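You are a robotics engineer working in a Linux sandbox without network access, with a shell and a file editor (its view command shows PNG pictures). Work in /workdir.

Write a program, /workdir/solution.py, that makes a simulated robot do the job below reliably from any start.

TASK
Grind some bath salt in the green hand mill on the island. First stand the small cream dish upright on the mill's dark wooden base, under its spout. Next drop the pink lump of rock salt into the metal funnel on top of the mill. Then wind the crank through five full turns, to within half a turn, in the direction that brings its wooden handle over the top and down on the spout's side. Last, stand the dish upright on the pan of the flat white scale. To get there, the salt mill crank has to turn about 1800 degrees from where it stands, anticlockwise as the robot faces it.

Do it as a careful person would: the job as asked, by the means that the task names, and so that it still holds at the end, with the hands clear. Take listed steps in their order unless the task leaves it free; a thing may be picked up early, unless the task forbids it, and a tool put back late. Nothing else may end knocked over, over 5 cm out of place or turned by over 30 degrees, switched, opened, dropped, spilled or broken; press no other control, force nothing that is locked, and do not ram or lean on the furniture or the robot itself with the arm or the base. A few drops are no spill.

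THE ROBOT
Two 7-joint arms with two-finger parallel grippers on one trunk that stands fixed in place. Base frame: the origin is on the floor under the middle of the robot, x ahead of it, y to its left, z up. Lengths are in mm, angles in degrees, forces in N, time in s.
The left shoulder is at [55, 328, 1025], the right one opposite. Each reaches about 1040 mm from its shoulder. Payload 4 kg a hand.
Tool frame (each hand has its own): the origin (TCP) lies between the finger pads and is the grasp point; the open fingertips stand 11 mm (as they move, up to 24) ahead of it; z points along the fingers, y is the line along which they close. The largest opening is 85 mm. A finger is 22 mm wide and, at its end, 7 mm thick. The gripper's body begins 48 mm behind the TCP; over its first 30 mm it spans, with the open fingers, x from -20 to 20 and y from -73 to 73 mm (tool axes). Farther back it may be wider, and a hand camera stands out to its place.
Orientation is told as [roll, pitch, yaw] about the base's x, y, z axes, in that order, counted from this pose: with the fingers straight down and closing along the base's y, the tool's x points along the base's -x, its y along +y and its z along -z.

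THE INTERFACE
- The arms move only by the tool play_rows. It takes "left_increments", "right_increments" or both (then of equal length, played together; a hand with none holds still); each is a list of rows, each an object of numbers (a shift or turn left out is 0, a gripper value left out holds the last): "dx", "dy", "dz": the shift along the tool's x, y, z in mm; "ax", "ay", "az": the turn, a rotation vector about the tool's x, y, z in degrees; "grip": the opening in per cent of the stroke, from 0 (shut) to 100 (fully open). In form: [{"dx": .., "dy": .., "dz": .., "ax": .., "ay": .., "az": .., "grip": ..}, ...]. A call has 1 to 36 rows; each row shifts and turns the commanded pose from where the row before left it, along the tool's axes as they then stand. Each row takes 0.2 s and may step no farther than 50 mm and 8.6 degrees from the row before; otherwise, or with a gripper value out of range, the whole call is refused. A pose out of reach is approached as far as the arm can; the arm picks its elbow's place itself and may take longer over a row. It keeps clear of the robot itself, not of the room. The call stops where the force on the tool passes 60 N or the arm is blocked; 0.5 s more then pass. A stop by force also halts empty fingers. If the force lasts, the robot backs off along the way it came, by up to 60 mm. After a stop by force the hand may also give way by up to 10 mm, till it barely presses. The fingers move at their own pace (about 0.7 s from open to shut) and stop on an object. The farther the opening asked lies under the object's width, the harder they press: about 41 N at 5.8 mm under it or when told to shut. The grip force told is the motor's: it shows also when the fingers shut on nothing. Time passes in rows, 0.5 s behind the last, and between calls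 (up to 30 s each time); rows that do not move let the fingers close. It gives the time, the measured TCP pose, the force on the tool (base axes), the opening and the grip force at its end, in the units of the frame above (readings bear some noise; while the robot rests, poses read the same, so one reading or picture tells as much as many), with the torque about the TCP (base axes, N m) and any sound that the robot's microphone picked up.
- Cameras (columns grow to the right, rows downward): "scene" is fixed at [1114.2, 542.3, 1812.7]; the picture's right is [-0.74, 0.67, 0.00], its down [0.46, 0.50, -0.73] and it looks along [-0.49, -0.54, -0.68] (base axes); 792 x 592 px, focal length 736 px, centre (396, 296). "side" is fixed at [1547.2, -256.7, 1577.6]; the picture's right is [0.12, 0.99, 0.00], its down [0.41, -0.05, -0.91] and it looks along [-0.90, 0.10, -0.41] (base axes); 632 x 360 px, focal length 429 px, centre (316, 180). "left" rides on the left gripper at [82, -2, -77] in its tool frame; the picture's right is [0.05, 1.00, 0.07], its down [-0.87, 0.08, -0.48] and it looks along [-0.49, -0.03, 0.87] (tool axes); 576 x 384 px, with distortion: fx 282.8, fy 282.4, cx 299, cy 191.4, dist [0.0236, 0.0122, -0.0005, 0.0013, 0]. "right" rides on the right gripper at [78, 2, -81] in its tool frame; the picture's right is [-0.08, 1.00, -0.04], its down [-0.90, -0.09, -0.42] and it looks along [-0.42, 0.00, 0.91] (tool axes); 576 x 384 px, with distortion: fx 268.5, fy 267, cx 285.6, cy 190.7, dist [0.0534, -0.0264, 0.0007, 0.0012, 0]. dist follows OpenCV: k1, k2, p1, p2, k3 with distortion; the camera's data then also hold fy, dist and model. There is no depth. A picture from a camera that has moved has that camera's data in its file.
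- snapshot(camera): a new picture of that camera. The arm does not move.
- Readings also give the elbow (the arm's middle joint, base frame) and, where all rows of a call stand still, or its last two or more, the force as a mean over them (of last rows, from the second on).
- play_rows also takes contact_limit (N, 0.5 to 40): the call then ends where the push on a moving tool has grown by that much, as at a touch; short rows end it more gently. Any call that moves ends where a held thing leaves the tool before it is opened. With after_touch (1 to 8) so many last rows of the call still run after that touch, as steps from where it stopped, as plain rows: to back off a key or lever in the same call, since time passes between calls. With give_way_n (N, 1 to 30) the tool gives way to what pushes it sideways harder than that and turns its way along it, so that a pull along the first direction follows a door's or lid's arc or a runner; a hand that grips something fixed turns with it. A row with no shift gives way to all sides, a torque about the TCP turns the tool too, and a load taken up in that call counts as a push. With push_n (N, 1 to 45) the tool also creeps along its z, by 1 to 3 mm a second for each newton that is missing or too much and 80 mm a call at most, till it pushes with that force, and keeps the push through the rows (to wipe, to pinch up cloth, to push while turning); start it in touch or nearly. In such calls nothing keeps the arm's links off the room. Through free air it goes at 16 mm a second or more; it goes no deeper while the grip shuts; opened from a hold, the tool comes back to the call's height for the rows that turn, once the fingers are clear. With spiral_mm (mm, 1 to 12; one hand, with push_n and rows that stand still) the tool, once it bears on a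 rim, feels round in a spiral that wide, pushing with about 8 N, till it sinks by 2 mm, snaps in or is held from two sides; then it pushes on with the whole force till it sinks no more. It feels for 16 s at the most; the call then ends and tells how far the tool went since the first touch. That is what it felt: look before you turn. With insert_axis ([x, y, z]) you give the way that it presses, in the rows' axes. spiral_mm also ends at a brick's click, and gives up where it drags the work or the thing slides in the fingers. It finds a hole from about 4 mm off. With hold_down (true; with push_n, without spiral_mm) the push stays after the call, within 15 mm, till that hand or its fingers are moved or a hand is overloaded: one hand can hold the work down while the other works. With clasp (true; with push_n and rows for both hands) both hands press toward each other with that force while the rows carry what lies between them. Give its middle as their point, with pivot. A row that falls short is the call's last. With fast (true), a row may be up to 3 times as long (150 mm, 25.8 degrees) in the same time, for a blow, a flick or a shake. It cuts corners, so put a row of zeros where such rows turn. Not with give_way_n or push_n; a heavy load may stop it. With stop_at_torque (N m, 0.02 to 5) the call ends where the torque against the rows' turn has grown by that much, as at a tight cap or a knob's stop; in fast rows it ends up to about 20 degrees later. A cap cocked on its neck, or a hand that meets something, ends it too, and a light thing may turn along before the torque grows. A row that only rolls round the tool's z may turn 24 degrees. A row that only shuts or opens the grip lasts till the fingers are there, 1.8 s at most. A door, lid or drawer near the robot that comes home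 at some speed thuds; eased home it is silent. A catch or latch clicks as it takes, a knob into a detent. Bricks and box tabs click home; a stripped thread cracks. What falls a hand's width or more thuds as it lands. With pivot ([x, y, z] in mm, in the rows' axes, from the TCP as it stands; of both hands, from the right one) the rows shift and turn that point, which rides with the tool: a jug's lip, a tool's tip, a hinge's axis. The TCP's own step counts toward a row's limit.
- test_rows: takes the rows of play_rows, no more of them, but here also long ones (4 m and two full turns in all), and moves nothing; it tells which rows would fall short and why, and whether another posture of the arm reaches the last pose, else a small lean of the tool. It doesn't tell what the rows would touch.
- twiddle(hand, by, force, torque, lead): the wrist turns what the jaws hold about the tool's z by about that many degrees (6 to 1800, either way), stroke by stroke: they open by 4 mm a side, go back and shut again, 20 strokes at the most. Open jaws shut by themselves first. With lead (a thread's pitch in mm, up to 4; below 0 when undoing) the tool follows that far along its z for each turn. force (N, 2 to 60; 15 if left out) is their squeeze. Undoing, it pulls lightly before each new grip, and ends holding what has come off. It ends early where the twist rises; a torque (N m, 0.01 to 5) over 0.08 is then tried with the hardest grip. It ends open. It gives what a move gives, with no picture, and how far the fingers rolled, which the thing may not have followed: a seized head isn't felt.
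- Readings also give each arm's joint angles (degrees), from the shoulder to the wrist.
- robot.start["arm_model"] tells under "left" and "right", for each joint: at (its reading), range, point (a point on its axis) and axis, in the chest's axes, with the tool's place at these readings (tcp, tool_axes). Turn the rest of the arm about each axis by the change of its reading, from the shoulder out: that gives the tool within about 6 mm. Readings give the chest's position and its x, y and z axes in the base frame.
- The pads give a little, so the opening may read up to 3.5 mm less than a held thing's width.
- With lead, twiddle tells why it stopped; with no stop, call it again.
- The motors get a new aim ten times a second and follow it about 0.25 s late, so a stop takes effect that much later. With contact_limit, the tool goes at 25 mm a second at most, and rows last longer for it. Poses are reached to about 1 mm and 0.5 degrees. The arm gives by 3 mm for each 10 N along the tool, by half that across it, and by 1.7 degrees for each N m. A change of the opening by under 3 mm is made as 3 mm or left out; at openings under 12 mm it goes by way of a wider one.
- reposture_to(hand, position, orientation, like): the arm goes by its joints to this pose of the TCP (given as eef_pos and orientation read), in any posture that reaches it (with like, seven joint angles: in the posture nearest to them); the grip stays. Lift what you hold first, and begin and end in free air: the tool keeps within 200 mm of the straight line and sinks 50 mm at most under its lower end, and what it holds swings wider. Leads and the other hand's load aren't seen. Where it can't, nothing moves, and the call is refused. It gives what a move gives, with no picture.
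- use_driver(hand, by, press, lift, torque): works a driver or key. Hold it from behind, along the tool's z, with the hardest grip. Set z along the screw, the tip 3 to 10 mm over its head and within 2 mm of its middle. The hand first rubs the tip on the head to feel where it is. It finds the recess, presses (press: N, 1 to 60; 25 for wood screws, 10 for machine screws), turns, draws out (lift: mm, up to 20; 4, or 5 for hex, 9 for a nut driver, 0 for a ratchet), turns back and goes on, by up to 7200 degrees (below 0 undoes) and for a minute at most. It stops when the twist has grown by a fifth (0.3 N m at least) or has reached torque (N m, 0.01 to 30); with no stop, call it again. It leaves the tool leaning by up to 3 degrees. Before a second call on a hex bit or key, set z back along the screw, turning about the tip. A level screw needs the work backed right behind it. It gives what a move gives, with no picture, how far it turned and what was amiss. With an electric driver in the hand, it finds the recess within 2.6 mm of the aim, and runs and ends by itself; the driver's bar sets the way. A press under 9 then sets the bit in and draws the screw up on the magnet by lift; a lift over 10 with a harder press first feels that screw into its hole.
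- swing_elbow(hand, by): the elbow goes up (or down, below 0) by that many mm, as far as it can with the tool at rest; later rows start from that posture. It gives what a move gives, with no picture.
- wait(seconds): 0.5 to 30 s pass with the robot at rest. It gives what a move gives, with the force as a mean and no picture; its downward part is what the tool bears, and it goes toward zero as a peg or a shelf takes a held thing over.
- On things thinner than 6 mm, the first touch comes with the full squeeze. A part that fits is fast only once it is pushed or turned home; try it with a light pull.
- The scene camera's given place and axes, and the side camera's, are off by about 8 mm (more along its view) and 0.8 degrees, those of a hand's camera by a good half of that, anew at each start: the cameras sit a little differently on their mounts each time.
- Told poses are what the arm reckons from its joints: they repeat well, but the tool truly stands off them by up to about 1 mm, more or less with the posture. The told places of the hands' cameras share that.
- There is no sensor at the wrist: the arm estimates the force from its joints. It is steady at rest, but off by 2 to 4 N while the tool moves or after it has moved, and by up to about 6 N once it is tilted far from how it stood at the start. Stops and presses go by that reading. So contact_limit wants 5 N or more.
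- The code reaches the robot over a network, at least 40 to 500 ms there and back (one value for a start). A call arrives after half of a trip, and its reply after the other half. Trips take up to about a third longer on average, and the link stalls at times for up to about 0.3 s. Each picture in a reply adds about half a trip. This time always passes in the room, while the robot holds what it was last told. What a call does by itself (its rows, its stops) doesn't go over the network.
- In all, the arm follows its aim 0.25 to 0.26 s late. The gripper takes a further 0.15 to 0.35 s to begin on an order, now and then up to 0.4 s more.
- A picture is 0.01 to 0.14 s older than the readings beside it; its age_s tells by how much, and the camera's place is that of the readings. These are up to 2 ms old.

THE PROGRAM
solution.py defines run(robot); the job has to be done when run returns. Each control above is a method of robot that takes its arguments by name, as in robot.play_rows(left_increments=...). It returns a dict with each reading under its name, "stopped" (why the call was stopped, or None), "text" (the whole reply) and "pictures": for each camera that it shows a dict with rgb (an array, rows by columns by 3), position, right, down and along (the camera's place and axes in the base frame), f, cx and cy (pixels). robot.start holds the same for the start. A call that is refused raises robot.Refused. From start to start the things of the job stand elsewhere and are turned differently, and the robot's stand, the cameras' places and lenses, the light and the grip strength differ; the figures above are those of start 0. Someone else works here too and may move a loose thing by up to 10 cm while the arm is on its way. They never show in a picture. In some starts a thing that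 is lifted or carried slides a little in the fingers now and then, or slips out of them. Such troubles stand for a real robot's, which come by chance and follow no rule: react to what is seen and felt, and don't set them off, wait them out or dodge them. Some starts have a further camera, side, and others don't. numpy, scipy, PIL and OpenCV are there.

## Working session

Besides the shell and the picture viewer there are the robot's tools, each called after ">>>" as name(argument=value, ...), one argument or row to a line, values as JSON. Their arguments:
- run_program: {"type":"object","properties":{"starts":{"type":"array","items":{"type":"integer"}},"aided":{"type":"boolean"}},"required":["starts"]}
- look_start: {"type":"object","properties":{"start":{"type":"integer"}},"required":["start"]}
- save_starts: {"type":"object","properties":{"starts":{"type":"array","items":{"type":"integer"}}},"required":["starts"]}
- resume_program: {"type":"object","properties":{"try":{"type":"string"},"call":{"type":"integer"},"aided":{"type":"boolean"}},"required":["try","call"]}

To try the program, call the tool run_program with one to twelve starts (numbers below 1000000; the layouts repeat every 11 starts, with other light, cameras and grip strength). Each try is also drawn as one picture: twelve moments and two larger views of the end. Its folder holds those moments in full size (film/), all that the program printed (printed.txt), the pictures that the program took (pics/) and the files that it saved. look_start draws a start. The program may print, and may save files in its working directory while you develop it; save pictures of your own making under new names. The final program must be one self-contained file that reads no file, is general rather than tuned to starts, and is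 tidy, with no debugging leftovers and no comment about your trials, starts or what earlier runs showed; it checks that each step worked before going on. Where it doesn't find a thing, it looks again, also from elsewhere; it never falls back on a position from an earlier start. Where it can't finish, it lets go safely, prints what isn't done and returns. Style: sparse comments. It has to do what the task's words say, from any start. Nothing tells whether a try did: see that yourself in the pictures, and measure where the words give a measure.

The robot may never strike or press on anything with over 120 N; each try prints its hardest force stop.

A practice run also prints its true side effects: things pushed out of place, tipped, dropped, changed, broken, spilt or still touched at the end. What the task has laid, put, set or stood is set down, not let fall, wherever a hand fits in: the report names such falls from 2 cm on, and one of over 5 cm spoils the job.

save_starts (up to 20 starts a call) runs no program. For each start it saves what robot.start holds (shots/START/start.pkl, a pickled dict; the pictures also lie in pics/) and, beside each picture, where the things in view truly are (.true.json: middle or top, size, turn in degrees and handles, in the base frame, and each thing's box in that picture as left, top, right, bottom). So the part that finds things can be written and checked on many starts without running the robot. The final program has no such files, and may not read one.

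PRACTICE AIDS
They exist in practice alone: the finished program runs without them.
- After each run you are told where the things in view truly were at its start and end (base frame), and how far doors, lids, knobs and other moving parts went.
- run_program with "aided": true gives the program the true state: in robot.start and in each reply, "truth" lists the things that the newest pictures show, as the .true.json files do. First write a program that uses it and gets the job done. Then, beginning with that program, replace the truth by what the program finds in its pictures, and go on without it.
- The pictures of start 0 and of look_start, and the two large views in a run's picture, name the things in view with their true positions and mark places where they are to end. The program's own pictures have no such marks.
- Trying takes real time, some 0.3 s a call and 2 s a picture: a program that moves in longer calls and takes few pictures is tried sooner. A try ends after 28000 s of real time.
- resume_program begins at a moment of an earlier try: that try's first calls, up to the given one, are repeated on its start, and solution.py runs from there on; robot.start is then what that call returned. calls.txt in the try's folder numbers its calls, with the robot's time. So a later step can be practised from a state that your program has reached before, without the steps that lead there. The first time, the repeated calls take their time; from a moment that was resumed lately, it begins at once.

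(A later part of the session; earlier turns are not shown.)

```bash
cd /workdir && cat src/a_head.py src/a_shapes.py src/b_arm.py
```

```text
"""Grind bath salt: dish under the spout, lump in the funnel, five turns, dish on the scale."""
import itertools
import math

import cv2
import numpy as np
from scipy import ndimage
from scipy.spatial.transform import Rotation

HANDS = ("left", "right")
UP = np.array([0.0, 0.0, 1.0])
FINGERS_DOWN = np.diag([-1.0, 1.0, -1.0])
STROKE = 85.0


class Trouble(Exception):
    """A step did not work."""


class NoWay(Trouble):
    """No clear path was found, and nothing has moved."""


# ---------------------------------------------------------------- geometry

def norm(v):
    return np.linalg.norm(v, axis=-1)


def unit(v):
    v = np.asarray(v, float)
    return v / np.maximum(norm(v), 1e-9)[..., None]


def heading(degrees):
    a = np.radians(degrees)
    return np.stack([np.cos(a), np.sin(a), np.zeros_like(a)], -1)


def bearing(v):
    return np.degrees(np.arctan2(v[..., 1], v[..., 0]))


def wrap(degrees):
    return (degrees + 180.0) % 360.0 - 180.0


def turn(axis, degrees):
    """4 x 4 turns about one axis through the origin."""
    x, y, z = unit(axis)
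    k = np.array([[0, -z, y, 0], [z, 0, -x, 0], [-y, x, 0, 0], [0, 0, 0, 0]])
    a = np.radians(np.asarray(degrees, float))[..., None, None]
    return np.eye(4) + np.sin(a) * k + (1 - np.cos(a)) * (k @ k)


def shift(v):
    v = np.asarray(v, float)
    pose = np.tile(np.eye(4), v.shape[:-1] + (1, 1))
    pose[..., :3, 3] = v
    return pose


def make_pose(position, axes):
    pose = shift(np.broadcast_to(position, axes.shape[:-1]))
    pose[..., :3, :3] = axes
    return pose


def place_of(pose):
    return pose[..., :3, 3]


def tilt_of(pose):
    return np.degrees(np.arccos(np.clip(pose[..., 2, 2], -1, 1)))


def apply(pose, points):
    """Points (n x 3) taken through one pose or through each of many."""
    return np.asarray(points, float) @ np.swapaxes(pose[..., :3, :3], -1, -2) + pose[..., None, :3, 3]


def rotation_vector(matrix):
    flat = Rotation.from_matrix(matrix[..., :3, :3].reshape(-1, 3, 3)).as_rotvec(degrees=True)
    return flat.reshape(matrix.shape[:-2] + (3,))


def between(a, b, step, angle):
    """Evenly spaced poses after a, up to b."""
    move, spin = place_of(b) - place_of(a), rotation_vector(a[:3, :3].T @ b[:3, :3])
    count = max(1, math.ceil(norm(move) / step), math.ceil(norm(spin) / angle))
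    share = np.arange(1, count + 1) / count
    return shift(share[:, None] * move) @ a @ turn(spin, share * norm(spin))


def densify(poses, step, angle):
    return np.concatenate([between(a, b, step, angle) for a, b in zip(poses[:-1], poses[1:])])


def through(start, vias, end):
    """Broken lines from the start through each row of vias to the end."""
    knots = np.broadcast_arrays(start, *np.swapaxes(vias, 0, 1), end)
    legs = [np.linspace(a, b, 12, endpoint=False, axis=1) for a, b in zip(knots, knots[1:])]
    return np.concatenate([*legs, knots[-1][:, None]], 1)


def combinations(*values):
    return np.array(list(itertools.product(*values)), float).T


def ranked(cost, count):
    """Indices of the lowest finite costs."""
    order = np.argsort(cost, axis=None)[:count]
    return [np.unravel_index(i, cost.shape) for i in order if np.isfinite(cost.flat[i])]


def lattice(low, high, step):
    return np.stack(np.meshgrid(*(np.arange(a, b, step, float) for a, b in zip(low, high)), indexing="ij"), -1)


# ---------------------------------------------------------------- shapes
# A solid is called with points and gives their signed distance from it.

def outside(*gaps):
    return np.sqrt(sum(np.maximum(g, 0) ** 2 for g in gaps)) + np.minimum(np.maximum.reduce(gaps), 0)


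def distance_to(solids, points):
    nearest = np.full(points.shape[:-1], 1e3)
    for solid in solids:
        nearest = np.minimum(nearest, solid(points))
    return nearest


def line(a, b):
    return np.linspace(a, b, 2 + int(1.5 * norm(np.subtract(b, a)) ** 0.5))


class Box:
    def __init__(self, low, high):
        self.ends = np.array([low, high], float)

    def __call__(self, points):
        gap = np.abs(points - self.ends.mean(0)) - np.ptp(self.ends, axis=0) / 2
        return outside(gap[..., 0], gap[..., 1], gap[..., 2])

    def curves(self, eye):
        corners = np.unique(combinations(*self.ends.T).T, axis=0)
        return [line(a, b) for a, b in itertools.combinations(corners, 2) if (a != b).sum() == 1]


class Cone:
    def __init__(self, a, b, radius_a, radius_b=None):
        self.a, self.b = np.array(a, float), np.array(b, float)
        self.radii = np.array([radius_a, radius_b or radius_a], float)
        self.length, self.axis = norm(self.b - self.a), unit(self.b - self.a)
        self.slope = (self.radii[1] - self.radii[0]) / self.length

    def __call__(self, points):
        offset = points - self.a
        along = offset @ self.axis
        across = np.sqrt(np.maximum(np.einsum("...i,...i", offset, offset) - along ** 2, 0))
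        side = across - self.radii[0] - self.slope * np.clip(along, 0, self.length)
        return outside(side / math.hypot(1, self.slope), np.abs(along - self.length / 2) - self.length / 2)

    def curves(self, eye):
        """Both rims and the two lines along which the eye grazes the side."""
        offset = eye - self.a
        sideways = unit(np.cross(self.axis, offset + 1e-3))
        toward = np.cross(sideways, self.axis)
        graze = (self.radii[0] + self.slope * (offset @ self.axis)) / (offset @ toward)

        def rims(angles):
            spokes = np.outer(np.cos(angles), toward) + np.outer(np.sin(angles), sideways)
            return [self.a + self.radii[0] * spokes, self.b + self.radii[1] * spokes]

        sides = zip(*rims(math.acos(graze) * np.array([-1, 1]))) if abs(graze) < 1 else []
        return rims(np.linspace(0, 2 * np.pi, int(8 * self.radii.max() ** 0.5))) + [line(a, b) for a, b in sides]


class Thing:
    """Parts at a pose; marks are the curves to look for, where they differ from the parts' own."""

    def __init__(self, parts, pose, marks=None, size=1.0):
        self.parts, self.pose, self.marks, self.size = parts, pose, marks, size

    def __call__(self, points):
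        return self.size * distance_to(self.parts, self.local(points))

    def local(self, points):
        return (points - self.place) @ self.pose[:3, :3] / self.size

    def at(self, points):
        return self.size * np.asarray(points, float) @ self.pose[:3, :3].T + self.place

    @property
    def place(self):
        return place_of(self.pose)

    def moved(self, pose):
        return Thing(self.parts, pose, self.marks, self.size)

    def edges(self, eye, screens=()):
        """Points on the edges that the eye sees, and the edges' directions."""
        tails, heads = self.at(segments(self.marks or sum((part.curves(self.local(eye)) for part in self.parts), [])))
        points = (heads + tails) / 2
        seen = in_sight(points, eye, [self, *screens])
        return points[seen], unit(heads - tails)[seen]


def segments(curves):
    return np.concatenate([[curve[:-1], curve[1:]] for curve in curves], 1)


def in_sight(points, eye, screens):
    steps = np.linspace(1, 18, 22)[:, None] ** 2
    return distance_to(screens, points[..., None, :] + steps * unit(eye - points)[..., None, :]).min(-1) > -0.3


def ring(centre, radius):
    return centre + radius * heading(np.linspace(0, 360, int(9 * radius ** 0.5)))


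def rectangle(centre, half, trim=0.0):
    corners = centre + np.array([[-1, -1, 0], [1, -1, 0], [1, 1, 0], [-1, 1, 0], [-1, -1, 0]]) * [*half, 0]
    return [line(a + trim * unit(b - a), b - trim * unit(b - a)) for a, b in zip(corners, corners[1:])]


# The mill's x runs along its shaft toward the handle, and its spout points along -y.
SHAFT = np.array([0.0, 40.0, 152.0])
THROW = 90.0
STAND = np.array([0.0, -43.0, 16.0])
BASE = Box([-84, -99, 0], [84, 99, 15.5])
FUNNEL = Cone([0, 25.5, 190], [0, 25.5, 256], 25, 62)
DRUM = Cone(SHAFT - [45, 0, 0], SHAFT + [45, 0, 0], 40)
HOUSING = [DRUM, Box([-30, 45, 16], [30, 83, 140]), Cone([0, 10, 140], [0, -35, 118], 11)]
MILL = [BASE, FUNNEL, *HOUSING]
MILL_MARKS = [ring(FUNNEL.b, FUNNEL.radii[1]), *rectangle(STAND * UP, BASE.ends[1, :2])]
HANDLE = Cone([84, 0, THROW], [142, 0, THROW], 11)
CRANK = [HANDLE, Cone([45, 0, 0], [70, 0, 0], 5), Cone([70, 0, 0], [70, 0, THROW], 4.5)]
SWEEP = Cone([45, 0, 0], [142, 0, 0], THROW + 11)

RIM = np.array([48.0, 0.0, 40.0])
DISH = [Cone([0, 0, 0], [0, 0, 18], 27, 42), Cone([0, 0, 18], RIM * UP, 42, RIM[0])]
DISH_MARKS = [ring(RIM * UP, RIM[0])]

LUMP = [Cone([0, 0, -10], [0, 0, 10], 13)]

PAN = np.array([0.0, 18.0, 18.0])
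SCALE = [Box([-85, -110, 0], [85, 110, 18])]
SCALE_MARKS = [*rectangle(PAN * UP, (85, 110), 16), *rectangle([0, -83, 18], (29, 11.5)), ring([55, -85, 18], 9)]

RAIL = [Box([-800, -30, 90], [700, 30, 160])]
RAIL_MARKS = [np.linspace([-700, y, z], [500, y, z], 25) for y, z in ((-30, 90), (-30, 160), (30, 160))]

PAD_MARKS = [line(a, b) * [1, side, 1] for side in (-1, 1) for a, b in (
    ([-11, 42.7, -24], [-11, 42.7, 2]), ([11, 44.1, -24], [11, 44.1, 2]), ([11, 49.3, -24], [11, 49.3, 2]),
    ([-7, 42.5, 8.3], [7, 42.5, 8.3]), ([11, 44.5, -28.1], [11, 49, -28.1]), ([11, 44, 6.3], [11, 49, 6.3]))]


def funnel_wall(points):
    return np.maximum(FUNNEL(points), -2 - Cone(FUNNEL.a, 3 * FUNNEL.b - 2 * FUNNEL.a, 25, 136)(points))


# ---------------------------------------------------------------- the arms

def fingertip(opening):
    """How far the fingertips stand ahead of the TCP."""
    return math.sqrt(57.0 ** 2 - (opening / 2 - 5.5) ** 2) - 32.4


def hand_balls(opening):
    """Balls (x, y, z, radius) that cover the hand, in the tool frame."""
    pad, tip = opening / 2, fingertip(opening)
    knuckle = np.array([55 + 7 * opening / STROKE, -63 - 24 * opening / STROKE])
    joint = np.array([pad + 25, tip - 51])
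    balls = [(0, 0, -72, 30), (0, 0, -100, 44), (0, 0, -135, 44), (0, 0, -175, 48), (0, 0, -220, 50),
             (0, 0, -265, 56), (87, 0, -94, 29), (60, 0, -115, 18), (-46, 0, -120, 27)]
    for side in (-1, 1):
        balls += [(x, side * (pad + 3.5), tip - 4, 4.5) for x in (-7.5, 7.5)]
        balls += [(x, side * (pad + 5), tip - 22, 7) for x in (-6, 6)]
        balls += [(x, side * (pad + 9), tip - 46, 10) for x in (-11, 11)]
        balls += [(0, side * y, z, 14) for y, z in np.linspace(joint - [4, 0], knuckle - [4, 0], 3)]
        balls.append((58, side * 28, -152, 26))
    return np.array(balls, float)


class Arm:
    """Kinematics of one arm; every method takes batches."""

    def __init__(self, start, hand):
        model = start["arm_model"][hand]
        chest = make_pose(start["chest position"], np.array(start["chest axes"], float).T)
        self.hand = hand
        self.limits = np.array(model["range"], float)
        self.zero = np.array(model["at"], float)
        self.points = apply(chest, model["point"])
        self.axes = unit(np.array(model["axis"]) @ chest[:3, :3].T)
        self.tool = chest @ make_pose(model["tcp"], np.array(model["tool_axes"], float).T)
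        tool, points, axes = self.forward(np.zeros(7))
        self.signs = np.round(axes.sum(-1))
        self.shoulder = np.append(points[0, :2], points[1, 2])
        self.lengths = np.diff([*points[[1, 3, 5], 2], tool[2, 3]])
        self.upright = make_pose(np.zeros(3), tool[:3, :3])
        self.parked = self.posture(40 if hand == "left" else -40, -8, 70, 88)

    def forward(self, joints):
        """The tool's pose, and each joint's point and axis."""
        link = shift(np.zeros(joints.shape[:-1] + (3,)))
        points, axes = [], []
        for i, (point, axis) in enumerate(zip(self.points, self.axes)):
            points.append(link[..., :3, :3] @ point + place_of(link))
            axes.append(link[..., :3, :3] @ axis)
            step = turn(axis, joints[..., i] - self.zero[i])
            step[..., :3, 3] = point - step[..., :3, :3] @ point
            link = link @ step
        return link @ self.tool, np.stack(points, -2), np.stack(axes, -2)

    def follow(self, joints, pose, rounds=3):
        """The least change of the joints that reaches the pose, and by how far it misses."""
        for left in range(rounds, -1, -1):
            tool, points, axes = self.forward(joints)
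            spin = 0.5 * np.cross(tool[..., :3, :3], pose[..., :3, :3], axis=-2).sum(-1)
            error = np.concatenate([(place_of(pose) - place_of(tool)) / 1000, spin], -1)
            if not left:
                return joints, 1000 * norm(error)
            rates = np.concatenate([np.cross(axes, place_of(tool)[..., None, :] - points) / 1000, axes], -1)
            square = np.swapaxes(rates, -1, -2) @ rates + 1e-5 * np.eye(6)
            change = np.degrees(rates @ np.linalg.solve(square, error[..., None]))[..., 0]
            joints = joints + np.clip(change, -25, 25)

    def track(self, joints, paths):
        """Joints and spare travel along paths of poses (... x steps x 4 x 4)."""
        joints = np.broadcast_to(joints, paths.shape[:-3] + (7,))
        trail, spare = [], []
        for i in range(paths.shape[-3]):
            joints, miss = self.follow(joints, paths[..., i, :, :])
            trail.append(joints)
            spare.append(self.spare(joints, miss))
        return np.stack(trail, -2), np.stack(spare, -1)

    def inverse(self, pose):
        """Elbow-up joints for the pose, and their spare travel."""
        upper, fore, hand = self.lengths
        wrist = place_of(pose) - hand * pose[..., :3, 2] - self.shoulder
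        cosine = (norm(wrist) ** 2 - upper ** 2 - fore ** 2) / (2 * upper * fore)
        elbow = np.arccos(np.clip(cosine, -0.9, 0.995))
        lean = np.arccos(unit(wrist)[..., 2]) - np.arctan2(fore * np.sin(elbow), upper + fore * np.cos(elbow))
        forearm = turn(UP, bearing(wrist)) @ turn([0, 1, 0], np.degrees(lean + elbow))
        rest = np.swapaxes(forearm, -1, -2) @ pose @ self.upright.T
        twist = bearing(rest[..., :2, 2])
        way = np.where(np.abs(twist) > 115, -1.0, 1.0)
        joints = self.signs * np.stack([
            bearing(wrist), np.degrees(lean), np.zeros_like(lean), np.degrees(elbow),
            wrap(twist + 90 * (1 - way)), way * np.degrees(np.arccos(np.clip(rest[..., 2, 2], -1, 1))),
            np.degrees(np.arctan2(way * rest[..., 2, 1], -way * rest[..., 2, 0]))], -1)
        joints, miss = self.follow(joints, pose, 2)
        return joints, self.spare(joints, miss)

    def spare(self, joints, miss=0.0):
        """Degrees left to the nearest joint's end; an almost straight elbow counts as an end."""
        left = np.minimum(joints - self.limits[:, 0], self.limits[:, 1] - joints).min(-1)
        return np.where(miss < 2.0, np.minimum(left, (joints[..., 3] - 14) / 2), -99.0)

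    def balls(self, joints, hold):
        """Centres and radii of balls that cover the hand, its load and the arm."""
        tool, points, _ = self.forward(joints)
        local = np.vstack([hand_balls(hold.opening), hold.balls])
        shoulder, elbow, wrist = (points[..., i, None, :] for i in (1, 3, 5))
        share = np.linspace(0, 1, 6)[:, None]
        limbs = np.concatenate([wrist + share * (elbow - wrist), elbow + share[1:4] * (shoulder - elbow)], -2)
        return (np.concatenate([apply(tool, local[:, :3]), limbs], -2),
                np.append(local[:, 3], np.full(limbs.shape[-2], 72.0)))

    def gaps(self, joints, solids, opening):
        centres, radii = self.balls(joints, Hold(opening))
        return distance_to(solids, centres) - radii

    def posture(self, facing, lean, elbow, wrist):
        return self.signs * np.array([facing, lean, 0, elbow, 0, wrist, 0], float)


class Driver:
    """Moves the arms and keeps the newest readings."""

    def __init__(self, robot):
        self.robot = robot
        self.state = robot.start
        self.arms = {hand: Arm(robot.start, hand) for hand in HANDS}
        self.first_pictures = {hand: (robot.start["pictures"][hand], self.pose(hand)) for hand in HANDS}
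        self.proven_vias = np.zeros((0, 3, 4))
        self.random = np.random.default_rng(0)

    def pose(self, hand):
        axes = Rotation.from_euler("xyz", self.state[f"{hand}_orientation"], degrees=True).as_matrix()
        return make_pose(self.state[f"{hand}_eef_pos"], axes @ FINGERS_DOWN)

    def joints(self, hand):
        return np.array(self.state[f"{hand}_joint angles"], float)

    def opening(self, hand):
        return float(np.clip(self.state[f"{hand}_grip_width"], 0, STROKE))

    def force(self, hand):
        return np.array(self.state[f"{hand}_wrist_force"], float)

    def rest(self, seconds=0.5):
        self.state = self.robot.wait(seconds=seconds)

    def play(self, hand, rows, **options):
        self.state = self.robot.play_rows(**{f"{hand}_increments": rows}, **options)
        dbg_state(self, hand, len(rows))  #DBG

    def try_move(self, hand, poses, step=35.0, angle=7.0, origin=None, **options):
        """Goes through the poses; tells why it stopped early, or None."""
        origin = self.pose(hand) if origin is None else origin
        path = np.array([origin, *densify([origin, *poses], step, angle)])
        steps = np.linalg.inv(path[:-1]) @ path[1:]
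        rows = [dict(zip(("dx", "dy", "dz", "ax", "ay", "az"), map(float, (*move, *spin))))
                for move, spin in zip(place_of(steps), rotation_vector(steps))]
        for first in range(0, len(rows), 36):
            self.play(hand, rows[first:first + 36], **options)
            if self.state["stopped"]:
                return str(self.state["stopped"])
            if any("out of reach" in name for name in self.state):
                return "out of reach"
        return None

    def move(self, hand, poses, step=35.0, angle=7.0, **options):
        stopped = self.try_move(hand, poses, step, angle, **options)
        if stopped:
            raise Trouble(f"the {hand} arm stopped ({stopped})")

    def grip(self, hand, opening):
        self.play(hand, [{"grip": float(np.clip(100 * opening / STROKE, 0, 100))}, {}, {}])

    def repose(self, hand, joints):
        pose = self.arms[hand].forward(joints)[0]
        angles = Rotation.from_matrix(pose[:3, :3] @ FINGERS_DOWN).as_euler("xyz", degrees=True)
        self.state = self.robot.reposture_to(hand=hand, position=place_of(pose).tolist(),
                                             orientation=angles.tolist(), like=joints.tolist())
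        dbg_state(self, hand, 'repose')  #DBG

    def own_body(self, hand):
        """The mast and the other arm, which is parked."""
        other = self.arms[HANDS[hand == "left"]]
        tool, points, _ = other.forward(other.parked)
        corners = [points[0], points[1], points[3], points[5], place_of(tool)]
        limbs = [Cone(a - 50 * unit(b - a), b + 50 * unit(b - a), radius)
                 for a, b, radius in zip(corners, corners[1:], (70, 70, 70, 115))]
        return limbs + [Cone(800 * UP, 1900 * UP, 70)]

    def strain(self, hand, poses, solids, opening):
        """Joints for tool poses, and a cost that grows near joint ends and solids; infinite where it can't be done."""
        arm = self.arms[hand]
        joints, spare = arm.inverse(poses)
        cost, reached = np.full(spare.shape, np.inf), spare > 3
        gaps = arm.gaps(joints[reached], solids + self.own_body(hand), opening)
        crowding = np.sqrt(np.exp(-np.maximum(gaps, 0) / 6).sum(-1))
        cost[reached] = np.where(gaps.min(-1) > 2, 40 / spare[reached] + 6 * crowding, np.inf)
        return joints, cost

    def faults(self, hand, start, paths, solids, hold, room):
        """How far each path of tool poses falls short of room and of joint travel; near its ends less room will do."""
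        arm = self.arms[hand]
        trails, spare = arm.track(start, paths)
        centres, radii = arm.balls(trails, hold)
        gaps = distance_to(solids + self.own_body(hand), centres) - radii
        first, last = (gaps[:, [i]].min(-1, keepdims=True) - 2 + 0.12 * norm(centres - centres[:, [i]]) for i in (0, -1))
        wanted = np.minimum(room, np.minimum(first, np.maximum(last, 0)))
        stiff = np.clip(min(2.5, arm.spare(start) - 1) - spare, 0, 30)
        return (np.maximum(wanted - gaps, 0).max(-1) + stiff).sum(1)

    def best_path(self, hand, start, build, vias, scatter, solids, hold, room):
        """Varies the best vias till the path built from them is free of faults; gives it and them, or None."""
        for share in np.linspace(1, 0.4, 10):
            paths, cost = build(vias)
            faults = self.faults(hand, start, paths, solids, hold, share * room)
            order = np.lexsort((cost, faults))
            if not faults[order[0]]:
                return paths[order[0]], vias[order[0]]
            vias = vias[np.resize(order[:8], len(vias))]
            vias[8:] += self.random.normal(0, self.random.uniform(0.1, 1, (len(vias) - 8, 1, 1)) * scatter, vias[8:].shape)
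        return None

    def run_along(self, hand, path, step, **options):
        kept = [self.pose(hand)]
        for pose, after in zip(path[:-1], path[1:]):
            if len(between(kept[-1], after, step, 7.5)) > 1:
                kept.append(pose)
        self.move(hand, [*kept[1:], path[-1]], step, 7.5, **options)

    def travel(self, hand, goal, solids):
        """Brings the empty hand to the goal's joints without touching the solids."""
        arm, start, count = self.arms[hand], self.joints(hand), 60

        def build(vias):
            trails = through(start, vias, goal)
            return arm.forward(trails)[0], norm(np.diff(trails, axis=1)).sum(1)

        raised = [arm.posture(arm.signs[0] * q[0] + arm.signs[2] * q[2], 0, 65, 85) for q in (start, goal)]
        vias = [start, goal] + self.random.uniform(0, 0.4, (count, 2, 1)) * [goal - start, start - goal]
        vias[..., :6] += (self.random.uniform(0, 1, (count, 2, 1)) ** 2 * (raised - vias))[..., :6]
        vias[0] = np.linspace(start, goal, 4)[1:3]
        found = self.best_path(hand, start, build, vias, [8, 8, 0, 12, 15, 15, 25], solids, Hold(self.opening(hand)), 45)
        if not found:
            raise NoWay(f"there is no clear way for the {hand} arm")
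        self.run_along(hand, found[0], 45)

    def park(self, hand, solids):
        arm = self.arms[hand]
        if len(between(self.pose(hand), arm.forward(arm.parked)[0], 20, 10)) > 1:
            self.travel(hand, arm.parked, solids)
        if np.abs(self.joints(hand) - arm.parked).max() > 15:
            self.repose(hand, arm.parked)

    def go(self, hand, goal, solids):
        self.park(HANDS[hand == "left"], solids)
        self.travel(hand, goal, solids)

    def carry_path(self, hand, start, hold, goal, solids, worktop):
        """Tool poses that take a held thing to its goal pose, if it can be done low and over the worktop."""
        origin, count = self.arms[hand].forward(start)[0] @ hold.pose, 100
        a, b, spin = place_of(origin), place_of(goal), rotation_vector(goal @ np.linalg.inv(origin))

        def build(vias):
            trails = through(np.append(a, 0), vias, np.append(b, 1))
            places, axes = trails[..., :3], turn(spin, norm(spin) * trails[..., 3]) @ origin
            height = worktop.local(places)[..., 2]
            risk = 1 + height / 100 + 10 * (worktop(places - (height[..., None] + 30) * UP) > -25)
            cost = (norm(np.diff(places, axis=1)) * risk[:, 1:]).sum(1)
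            return make_pose(places, axes[..., :3, :3]) @ np.linalg.inv(hold.pose), cost

        shares = np.sort(np.clip(self.random.uniform([-0.3, 0.1, 0.7], [0.3, 0.9, 1.3], (count, 3)), 0, 1))
        vias = np.dstack([a + shares[..., None] * (b - a), shares])
        detour = self.random.normal(0, 110, (count, 1, 2)) + self.random.normal(0, 70, (count, 3, 2))
        vias[..., :2] += detour * self.random.uniform(0, 1, (count, 1, 1))
        top = max(a[2], b[2]) + self.random.uniform(0, 130, (count, 1))
        vias[..., 2] += np.clip(self.random.uniform(-0.5, 1.5, (count, 3)), 0, 1) * (top - vias[..., 2])
        vias[:len(self.proven_vias)] = self.proven_vias
        found = self.best_path(hand, start, build, vias, [70, 70, 30, 0.25], solids, hold, 22)
        if not found:
            return None
        self.proven_vias = np.array([found[1], *self.proven_vias[:5]])
        return found[0]


class Hold:
    """The fingers' opening, and the pose and the covering balls of what they hold."""

    def __init__(self, opening, pose=np.eye(4), balls=np.zeros((0, 4))):
        self.opening, self.pose = opening, pose
        self.balls = np.column_stack([apply(pose, balls[:, :3]), balls[:, 3]])
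```

```bash
cd /workdir && cat src/c_view.py src/d_find.py
```

```text
# ---------------------------------------------------------------- pictures

def blur(image, sigma):
    return cv2.GaussianBlur(np.asarray(image, np.float32), (0, 0), sigma)


def sample(image, pixels):
    """An image's values at an array of pixels; zero outside it."""
    maps = np.resize(pixels.astype(np.float32), (pixels.size // 1024 + 1, 512, 2))
    return np.resize(cv2.remap(image, maps, None, cv2.INTER_LINEAR), pixels.shape[:-1] + image.shape[2:])


def camera_pose(picture):
    axes = np.column_stack([picture[name] for name in ("right", "down", "along")])
    return make_pose(picture["position"], Rotation.from_matrix(axes).as_matrix())


class Camera:
    """A hand camera; pose is the correction to where it is said to sit."""

    def __init__(self, picture, tool):
        self.mount = np.linalg.inv(tool) @ camera_pose(picture)
        self.focal = np.array([picture["f"], picture.get("fy", picture["f"])])
        self.centre = np.array([picture["cx"], picture["cy"]]) - 0.5
        self.distortion = picture.get("dist", np.zeros(5))
        self.shape = picture["rgb"].shape[:2]
        self.pose, self.size = np.eye(4), 1.0

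    def project(self, points):
        """Pixels of points given in the camera's own frame."""
        x, y = np.moveaxis(points[..., :2] / np.maximum(points[..., 2:], 1.0), -1, 0)
        k1, k2, p1, p2, k3 = self.distortion
        r = np.minimum(x * x + y * y, 2.5)
        gain = 1 + r * (k1 + r * (k2 + r * k3)) + 2 * np.clip(p1 * y + p2 * x, -0.1, 0.1)
        return self.centre + self.focal * np.stack([x * gain + p2 * r, y * gain + p1 * r], -1)

    def past_fingers(self, opening):
        """One where the picture shows the room, zero where it shows the hand."""
        mask = np.ones(self.shape, np.float32)
        pad, tip = opening / 2, fingertip(opening)
        blocks = [((-13, 13), (pad - 2, pad + 15), (tip - 40, tip - 2)),
                  ((-21, 21), (pad - 3, pad + 40), (tip - 60, tip - 39)),
                  ((-30, 30), (-1, 75), (-70, -62))]
        for block, side in itertools.product(blocks, (-1, 1)):
            corners = apply(np.linalg.inv(self.mount @ self.pose), combinations(*block).T * [1, side, 1])
            cv2.fillConvexPoly(mask, cv2.convexHull(self.project(corners).astype(np.int32)), 0)
        return mask


class View:
    def __init__(self, camera, rgb, told, opening=None):
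        self.camera, self.told = camera, told
        self.rgb = blur(rgb, 0.7)
        self.open = np.ones(camera.shape, np.float32) if opening is None else camera.past_fingers(opening)
        dy, dx = np.gradient(self.rgb, axis=(0, 1)) / (self.rgb.mean(-1, keepdims=True) + 30)
        xx, yy, xy = ((a * b).sum(-1, keepdims=True) for a, b in ((dx, dx), (dy, dy), (dx, dy)))
        self.grain = blur(np.dstack([yy - xx, -2 * xy]) / (xx + yy + 0.04 ** 2), 1.5)

    @property
    def pose(self):
        return self.told @ self.camera.pose

    @property
    def eye(self):
        return place_of(self.pose)

    def project(self, points):
        return self.camera.project((points - self.eye) @ self.pose[:3, :3])

    def colours(self, points):
        """The colours at the points, and which of the points are in the picture."""
        pixels = self.project(points)
        return sample(self.rgb, pixels), sample(self.open, pixels) > 0.99

    def shows(self, points, screens=()):
        """The share of the points that are in the picture and not behind the screens."""
        return np.mean(self.colours(points)[1] & in_sight(points, self.eye, screens))

    def support(self, marks, poses):
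        """For each pose, how well edges in the picture run along the marks."""
        tails, heads = (self.project(apply(poses, ends)) for ends in segments(marks))
        x, y = np.moveaxis(unit(heads - tails), -1, 0)
        grain = sample(self.grain * self.open[..., None], (heads + tails) / 2)
        return np.mean(grain[..., 0] * (x * x - y * y) + grain[..., 1] * 2 * x * y, -1)

    def match(self, thing, reach, screens=()):
        """Points on a thing's edges; for each its pixels per mm across the edge, its gap to the seen edge, its weight."""
        points, directions = thing.edges(self.eye, screens)
        shown = self.colours(points)[1] if len(points) else []
        points, directions = points[shown], directions[shown]
        if not len(points):
            return points, points, np.zeros(0), np.zeros(0)
        pixels = self.project(points)
        rates = (self.project(points[:, None] + 0.1 * np.eye(3)) - pixels[:, None]) / 0.1
        along = unit(np.einsum("ni,nij->nj", directions, rates))
        across = along[:, ::-1] * [-1, 1]
        steps = np.arange(-2 * reach, 2 * reach + 0.1, 0.5)
        scan = pixels[:, None] + steps[:, None] * across[:, None]
        strips = np.array([sample(self.rgb, scan + k * along[:, None]) for k in (-1.5, 0, 1.5)])
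        change = norm(np.gradient(strips.mean(0), 0.5, axis=1))
        doubt = 0.04 * (strips.mean((0, -1)) + 30) + 0.7 * norm(strips[2] - strips[0])
        strength = (ndimage.minimum_filter1d(sample(self.open, scan), 5) > 0.99) * change ** 2 / (change ** 2 + doubt ** 2)
        before, peak, after = change[:, :-2], change[:, 1:-1], change[:, 2:]
        weight = (peak > before) * (peak >= after) * strength[:, 1:-1]
        gaps = steps[1:-1] + 0.25 * (after - before) / np.maximum(2 * peak - before - after, 1e-3)
        best = np.arange(len(points)), (weight * np.exp(-0.5 * (steps[1:-1] / reach) ** 2)).argmax(1)
        return points, np.einsum("nij,nj->ni", rates, across), gaps[best], weight[best]


def agreement(views, thing, screens=()):
    """The share of a thing's edges that the views bear out."""
    gaps, weights = np.hstack([view.match(thing, 2, screens)[2:] for view in views])
    return np.sum(weights * np.exp(-0.5 * (gaps / 1.5) ** 2)) / (len(gaps) + 10)


def leverage(points, rates, pose):
    """Pixels that edge points move for a shift (mm), a turn (degrees) and a growth (per cent) at the pose."""
    arms, rates = (points - place_of(pose)) @ pose[:3, :3], rates @ pose[:3, :3]
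    return np.column_stack([rates, np.radians(np.cross(arms, rates)), np.sum(arms * rates, 1) / 100])


def fit(sightings, spreads, reaches=(6, 4, 3, 2, 1.5), screens=()):
    """Moves things and cameras, each within its spread, till the things' edges lie on those in the views."""
    spread = np.concatenate(list(spreads.values()))
    taken = np.zeros(len(spread))
    for reach in reaches:
        rows, gaps, weights = [], [], []
        for view, thing in sightings:
            points, rates, gap, weight = view.match(thing, reach, screens)
            blocks = {thing: leverage(points, rates, thing.pose), view.camera: -leverage(points, rates, view.pose)}
            rows.append(spread * np.hstack([blocks.get(free, np.zeros((len(gap), 7))) for free in spreads]))
            gaps.append(gap)
            weights.append(weight)
        rows, gaps, weights = map(np.concatenate, (rows, gaps, weights))
        step = np.zeros(len(spread))
        for scale in reach * np.array([2, 1, 0.6, 0.4, 0.4]):
            trust = rows.T * (0.3 * weights / (1 + ((gaps - rows @ step) / scale) ** 2))
            step = np.linalg.solve(trust @ rows + np.eye(len(step)), trust @ gaps - taken)
        taken += step
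        for free, change in zip(spreads, (step * spread).reshape(-1, 7)):
            free.pose = free.pose @ shift(change[:3]) @ turn(change[3:6], norm(change[3:6]))
            free.size *= 1 + change[6] / 100


# ---------------------------------------------------------------- finding things

WORKTOP = 900.0  # the usual height; the search starts there
ROOM = lattice((100, -1200, 0), (1200, 900, 1), 4)[:, :, 0]


def patch(centre, half, step):
    return centre + lattice((-half, -half, 0), (half + 0.1, half + 0.1, 0.1), step)[:, :, 0]


def peaks(scores, count, width):
    """Indices of the highest local maxima above zero."""
    found = np.argwhere((scores == ndimage.maximum_filter(scores, width)) & (scores > 0))
    return sorted(map(tuple, found), key=lambda index: -scores[index])[:count]


def tint(rgb):
    """Redness, blueness and brightness on a log scale."""
    red, green, blue = np.moveaxis(np.log(rgb + 4), -1, 0)
    return np.stack([red - green, blue - green, green], -1)


def tint_at(view, points):
    colours, shown = view.colours(points)
    return np.median(tint(colours[shown]), 0) if shown.any() else np.full(3, np.nan)


def best_pose(views, marks, poses):
    poses = poses.reshape(-1, 4, 4)
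    return poses[sum(view.support(marks, poses) for view in views).argmax()]


def ring_map(view, centres, radius):
    shown, scores = sample(np.ones_like(view.open), view.project(centres)) > 0, np.zeros(centres.shape[:-1])
    if shown.any():
        scores[shown] = view.support([radius * 1.01 * heading(np.linspace(0, 360, 23))], shift(centres[shown]))
    return np.maximum(scores, 0)


def pad_sighting(camera, views):
    """Corrects a camera by where it sees its own open fingers."""
    view = View(camera, np.mean([view.rgb for view in views], 0), camera.mount)
    pads = Thing([], np.eye(4), PAD_MARKS)
    across = np.arange(-15, 16, 1.5)
    errors = combinations(across, across, np.arange(-30, 31, 1.5)).T @ view.pose[:3, :3].T
    camera.pose = camera.pose @ shift(-place_of(best_pose([view], PAD_MARKS, shift(errors))) @ view.pose[:3, :3])
    fit([(view, pads)], {camera: [3, 3, 3, 0, 0, 0, 0]})
    return view, pads


def find_mill(views):
    centres = ROOM + (WORKTOP + FUNNEL.b[2]) * UP
    scores = sum(blur(ndimage.maximum_filter(ring_map(view, centres, FUNNEL.radii[1]), 5) ** 3, 1) for view in views)
    nearby = shift(combinations(*[range(-8, 9, 4)] * 2, range(-18, 19, 6)).T)[:, None]
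    found = []
    for index in peaks(scores, 14, 15):
        poses = shift(centres[index]) @ nearby @ turn(UP, np.arange(0, 360, 5)) @ shift(-FUNNEL.b)
        near = [view for view in views if view.shows(centres[index] - np.outer([0, 120, 240], UP))]
        support = sum((view.support(MILL_MARKS, poses) for view in near), np.zeros(poses.shape[:2]))
        for (yaw,) in peaks(support.max(0), 3, 9):
            mill = Thing(MILL, poses[support[:, yaw].argmax(), yaw])
            fit([(view, mill) for view in near], {mill: [8, 8, 8, 0, 0, 5, 1]}, (6, 4, 3))
            found.append((agreement(near, mill), mill))
        if strongest(found, 0.44):
            break
    dbg('mill', np.round([100 * f[0] for f in found]))  #DBG
    return strongest(found, 0.36)


def strongest(found, least):
    score, thing = max(found, key=lambda pair: pair[0], default=(0, None))
    return thing if score > least else None


def find_again(views, thing, marks, screens=()):
    """The thing where it was, or where it has been moved to nearby."""
    poses = thing.pose @ shift(patch(0 * UP, 112, 7))[:, :, None] @ turn(UP, np.arange(-30, 31, 5))
    views, found = [view for view in views if view.shows(ring(thing.place, 70)) > 0.3], []
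    for pose, handicap in ((thing.pose, 0), (None, 0.08)) if views else ():
        near = thing.moved(best_pose(views, marks, poses) if pose is None else pose)
        fit([(view, near) for view in views], {near: [4, 4, 0, 0, 0, 2, 0]}, screens=screens)
        found.append((agreement(views, near, screens) - handicap, near))
        dbg('again', round(found[-1][0], 2), near.place - thing.place)  #DBG
        if strongest(found, 0.48):
            break
    return strongest(found, 0.33)


def find_crank(views, mill):
    hub = make_pose(mill.at(SHAFT), mill.pose[:3, :3])
    cranks = [Thing(CRANK, hub @ turn([1, 0, 0], angle), size=mill.size) for angle in range(0, 360, 3)]
    crank = max(cranks, key=lambda crank: agreement(views, crank, [mill]))
    fit([(view, crank) for view in views], {crank: [0, 0, 0, 3, 0, 0, 0]}, (3, 2, 1.5), [mill])
    dbg('crank', round(agreement(views, crank, [mill]), 2))  #DBG
    return strongest([(agreement(views, crank, [mill]), crank)], 0.25)


def find_scale(views, table):
    """Tries the outline, display and key of the scale wherever a wide pale patch lies."""
    centres, found = ROOM + (table + PAN[2]) * UP, []
    scores = np.zeros(centres.shape[:2])
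    for view in views:
        colours, shown = view.colours(centres)
        blue = np.log(colours[..., 2] + 30)
        around = blur(blue * shown, 30) / np.maximum(blur(shown, 30), 1e-3)
        scores += blur(np.maximum(ndimage.minimum_filter((blue - around) * shown, 17), 0), 5)
    for index in peaks(scores, 8, 25):
        near = [view for view in views if view.shows(ring(centres[index], 60)) > 0.5]
        if near:
            poses = shift(patch(centres[index], 48, 6))[:, :, None] @ turn(UP, np.arange(0, 180, 5))
            pose = best_pose(near, rectangle([0, 0, 0], SCALE[0].ends[1, :2], 45), poses) @ shift(-PAN * UP)
            for flip in (0, 180):
                scale = Thing(SCALE, pose @ turn(UP, flip), SCALE_MARKS)
                fit([(view, scale) for view in near], {scale: [8, 8, 1, 0, 0, 5, 2]}, (4, 3, 2))
                found.append((agreement(near, scale), scale))
    dbg('scale', np.round([100 * f[0] for f in found]))  #DBG
    return strongest(found, 0.45)


def find_rail(views, scale):
    """The socket rail that runs along the island behind the scale."""
    yaw, back = combinations(np.arange(-30, 31, 1.0), range(130, 400, 4))
    poses = scale.pose @ turn(UP, yaw) @ shift(np.outer(back, [0, 1, 0]))
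    rail = Thing(RAIL, best_pose(views, RAIL_MARKS, poses), RAIL_MARKS)
    fit([(view, rail) for view in views], {rail: [0, 5, 2, 0, 0, 1, 0]}, (4, 3, 2))
    return rail


def find_dish(views, centres, screens):
    """The upright dish, standing on one of the given places."""
    found, rims = [], centres + RIM * UP
    scores = sum(blur(ndimage.maximum_filter(ring_map(view, rims, RIM[0]), 3) ** 3, 1) for view in views)
    for index in peaks(scores * (distance_to(screens, rims) > 0), 6, 7):
        dish = Thing(DISH, shift(centres[index]), DISH_MARKS)
        inside, around = dish.at(ring(30 * UP, 28)), dish.at(ring(0 * UP, 70))
        near = [view for view in views if view.shows(inside, screens) > 0.6]
        if near:
            fit([(view, dish) for view in near], {dish: [8, 8, 0, 0, 0, 0, 2]}, (4, 3, 2), screens)
            red, blue, bright = np.mean([tint_at(view, inside) - tint_at(view, around) for view in near], 0)
            if red > -0.3 and bright > -0.3 and abs(dish.size - 1) < 0.08:
                found.append((agreement(near, dish, screens), dish))
    dbg('dish', np.round([100 * f[0] for f in found]))  #DBG
    return strongest(found, 0.42)


def find_held_dish(view, dish, tool):
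    """The dish in the fingers, where it may have slid or swung."""
    x, z, swing = combinations(range(-16, 17, 2), range(-6, 15, 2), range(-30, 31, 2))
    pinch = tool @ shift(12 * UP)
    poses = pinch @ shift(np.column_stack([x, 0 * x, z])) @ turn([0, 1, 0], swing) @ np.linalg.inv(pinch) @ dish.pose
    support = view.support([dish.size * DISH_MARKS[0]], poses) * (1 - np.abs(swing) / 200 - np.abs(z) / 100)
    held = dish.moved(poses[support.argmax()])
    fit([(view, held)], {held: [2, 2, 2, 2, 2, 0, 0]}, (4, 3, 2))
    dbg('held', round(agreement([view], held), 2), held.place - dish.place, 'tilt', round(tilt_of(held.pose), 1))  #DBG
    return strongest([(agreement([view], held), held)], 0.25)


def lump_map(view, centres):
    """How much bluer than the even surface around it a lump-sized spot is, if it is hardly less red or bright."""
    colours, shown = view.colours(centres)
    tints = blur(tint(colours), 1)
    spokes = np.round(24 / norm(centres[0, 1, :2] - centres[0, 0, :2]) * heading(np.arange(0, 360, 30))[:, :2])
    middle, high = np.sort([np.roll(tints, spoke, (0, 1)) for spoke in spokes.astype(int)], 0)[[6, 8]]
    red, _, bright = np.moveaxis(tints - middle, -1, 0)
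    return shown * (red > -0.3) * (bright > -0.15) * np.clip((tints - high)[..., 1], 0, 0.2), shown


def trace_lump(view, centre):
    """The share of a lump's outline that shows around the spot, and the middle of that outline."""
    spokes, radii = heading(np.arange(0, 360, 15)), np.arange(4, 25, 0.5)
    for _ in range(4):
        colours, shown = view.colours(centre + spokes[:, None] * radii[:, None])
        tints = tint(colours)
        contrast = shown[:, 8:] * norm((tints[:, :-8] - tints[:, 8:]) * [1, 1, 0.3])
        edge = radii[4 + contrast.argmax(1)]
        radius = np.median(edge)
        centre = centre + 1.5 * np.mean(spokes * np.clip(edge - radius, -5, 5)[:, None], 0)
    red, blue, bright = np.moveaxis(np.median(tints[:, :8], (0, 1)) - tints[:, -10], -1, 0)
    crisp = (contrast.max(1) > np.hypot(red, blue) * min(0.5, 200 / norm(view.eye - centre))) & (np.abs(edge - radius) < 5)
    sides = crisp & (blue > 0.05) & (red > -0.3) & (bright > -0.1)
    return sides.mean() * (9 < radius < 17), centre


def find_lump(views, centres, screens):
    centres = centres - LUMP[0].a
    scores, seen = np.sum([lump_map(view, centres) for view in views], 0)
    scores = blur(scores / (seen + 0.5) ** 0.7, 1) * (distance_to(screens, centres) > 6)
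    found = []
    for index in peaks(scores, 8, 9):
        near = [view for view in views if view.shows(ring(centres[index], 18), screens) > 0.85]
        if near:
            share, centre = trace_lump(min(near, key=lambda view: norm(view.eye - centres[index])), centres[index])
            found.append((share + scores[index], Thing(LUMP, shift(centre))))
    dbg('lump', [(t.place[:2].round().tolist(), round(100 * s)) for s, t in sorted(found, key=lambda f: -f[0])[:2]])  #DBG
    return strongest(found, 0.9)


def funnel_is_loaded(view, mill):
    """Whether something both redder and brighter than the metal lies in the funnel."""
    inside = tint(view.colours(mill.at(patch(FUNNEL.a + 18 * UP, 28, 1)))[0])
    metal = tint(view.colours(mill.at(ring(FUNNEL.b - 15 * UP, 52)))[0])
    red = inside[..., 0] - np.percentile(metal[:, 0], 25)
    bright = inside[..., 2] - np.percentile(inside[..., 2], 35)
    pink = ndimage.binary_opening((red > 0.05) & (bright > 0.3), iterations=4)
    dbg('funnel', pink.sum(), round(np.percentile(red[bright > 0.3], 70), 2) if (bright > 0.3).any() else 0)  #DBG
    return pink.sum() > 100


def find_worktop(views, rail, mill):
    """The part of the island's top in front of the rail, from its end by the mill to just past the scale."""
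    near, far = rail.local(mill.place), np.array([SCALE[0].ends[1, 0] + 40, RAIL[0].ends[0, 1], 0])
    corner = np.array([0.0, 0.0, -60.0])
    for axis, low, high in ((0, (near[0] - 350, -380), (near[0] + 20, -50)), (1, (near[0], -650), (0, -340))):
        cells, steps = lattice((*low, 0), (*high, 1), 4)[:, :, 0], 0
        for view in views:
            (outer, a), (inner, b) = (view.colours(rail.at(cells + k * np.eye(3)[axis])) for k in (-8, 8))
            clear = a & b & in_sight(rail.at(cells), view.eye, [mill])
            steps += np.sum(clear * np.clip(np.log((inner[..., 0] + 20) / (outer[..., 0] + 20)), -1, 1), 1 - axis)
        corner[axis] = low[axis] + 4 * ndimage.gaussian_filter1d(steps, 1.5).argmax()
    return Thing([Box(corner, far)], rail.pose)


def pieces(mask, least):
    labels = ndimage.label(ndimage.binary_fill_holes(mask), np.ones((3, 3)))[0]
    return [labels == label for label, area in enumerate(np.bincount(labels.ravel())) if label and area >= least]


class Clutter:
    """Whatever else stands on the worktop, taken to be the taller the wider it is."""

    STEP = 5.0

    def __init__(self, views, worktop, known):
        self.worktop = worktop
        self.low, self.high = worktop.parts[0].ends * [1, 1, 0] + [[-50, -50, 0], [50, 50, 180]]
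        self.ground = worktop.at(lattice(self.low, self.high, self.STEP)[:, :, 0])
        cells = self.ground + 18 * UP
        unknown = (distance_to(known, cells) > 18) & (worktop(self.ground - 30 * UP) < -15)
        other, edgy, total = np.full((3, *unknown.shape), 1e-6) * [[[0]], [[1]], [[1]]]
        for view in views:
            colours, shown = view.colours(cells)
            shown[shown] = in_sight(cells[shown] + 3 * UP, view.eye, known)
            if (shown & unknown).sum() > 500:
                red, blue, bright = np.moveaxis(tint(colours) - np.median(tint(colours[shown & unknown]), 0), -1, 0)
                weight = shown * unit(view.eye - cells)[..., 2] ** 6
                other += weight * ((red - blue < -0.17) & (bright < 0) | (bright < -0.8))
                edgy += weight * norm(sample(view.grain, view.project(cells)))
                total += weight
        self.tops = np.where(total < 0.01, 3 * unknown - 1, -1)
        for piece in pieces(unknown & (edgy > 0.38 * total), 80):
            self.tops[piece] = 3
        for piece in pieces(ndimage.binary_opening(unknown & (other > 0.4 * total), iterations=2), 30):
            self.tops[piece] = min(5 + ndimage.distance_transform_edt(piece).max(), 15)
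        filled = np.arange(self.high[2] / self.STEP) <= self.tops[..., None]
        self.distance = self.STEP * (ndimage.distance_transform_edt(~filled) - 1)

    def __call__(self, points):
        local = self.worktop.local(points)
        index = np.moveaxis((local - self.low) / self.STEP, -1, 0)
        beyond = norm(local - np.clip(local, self.low, self.high))
        return ndimage.map_coordinates(self.distance, index, order=1, mode="nearest") + beyond
```

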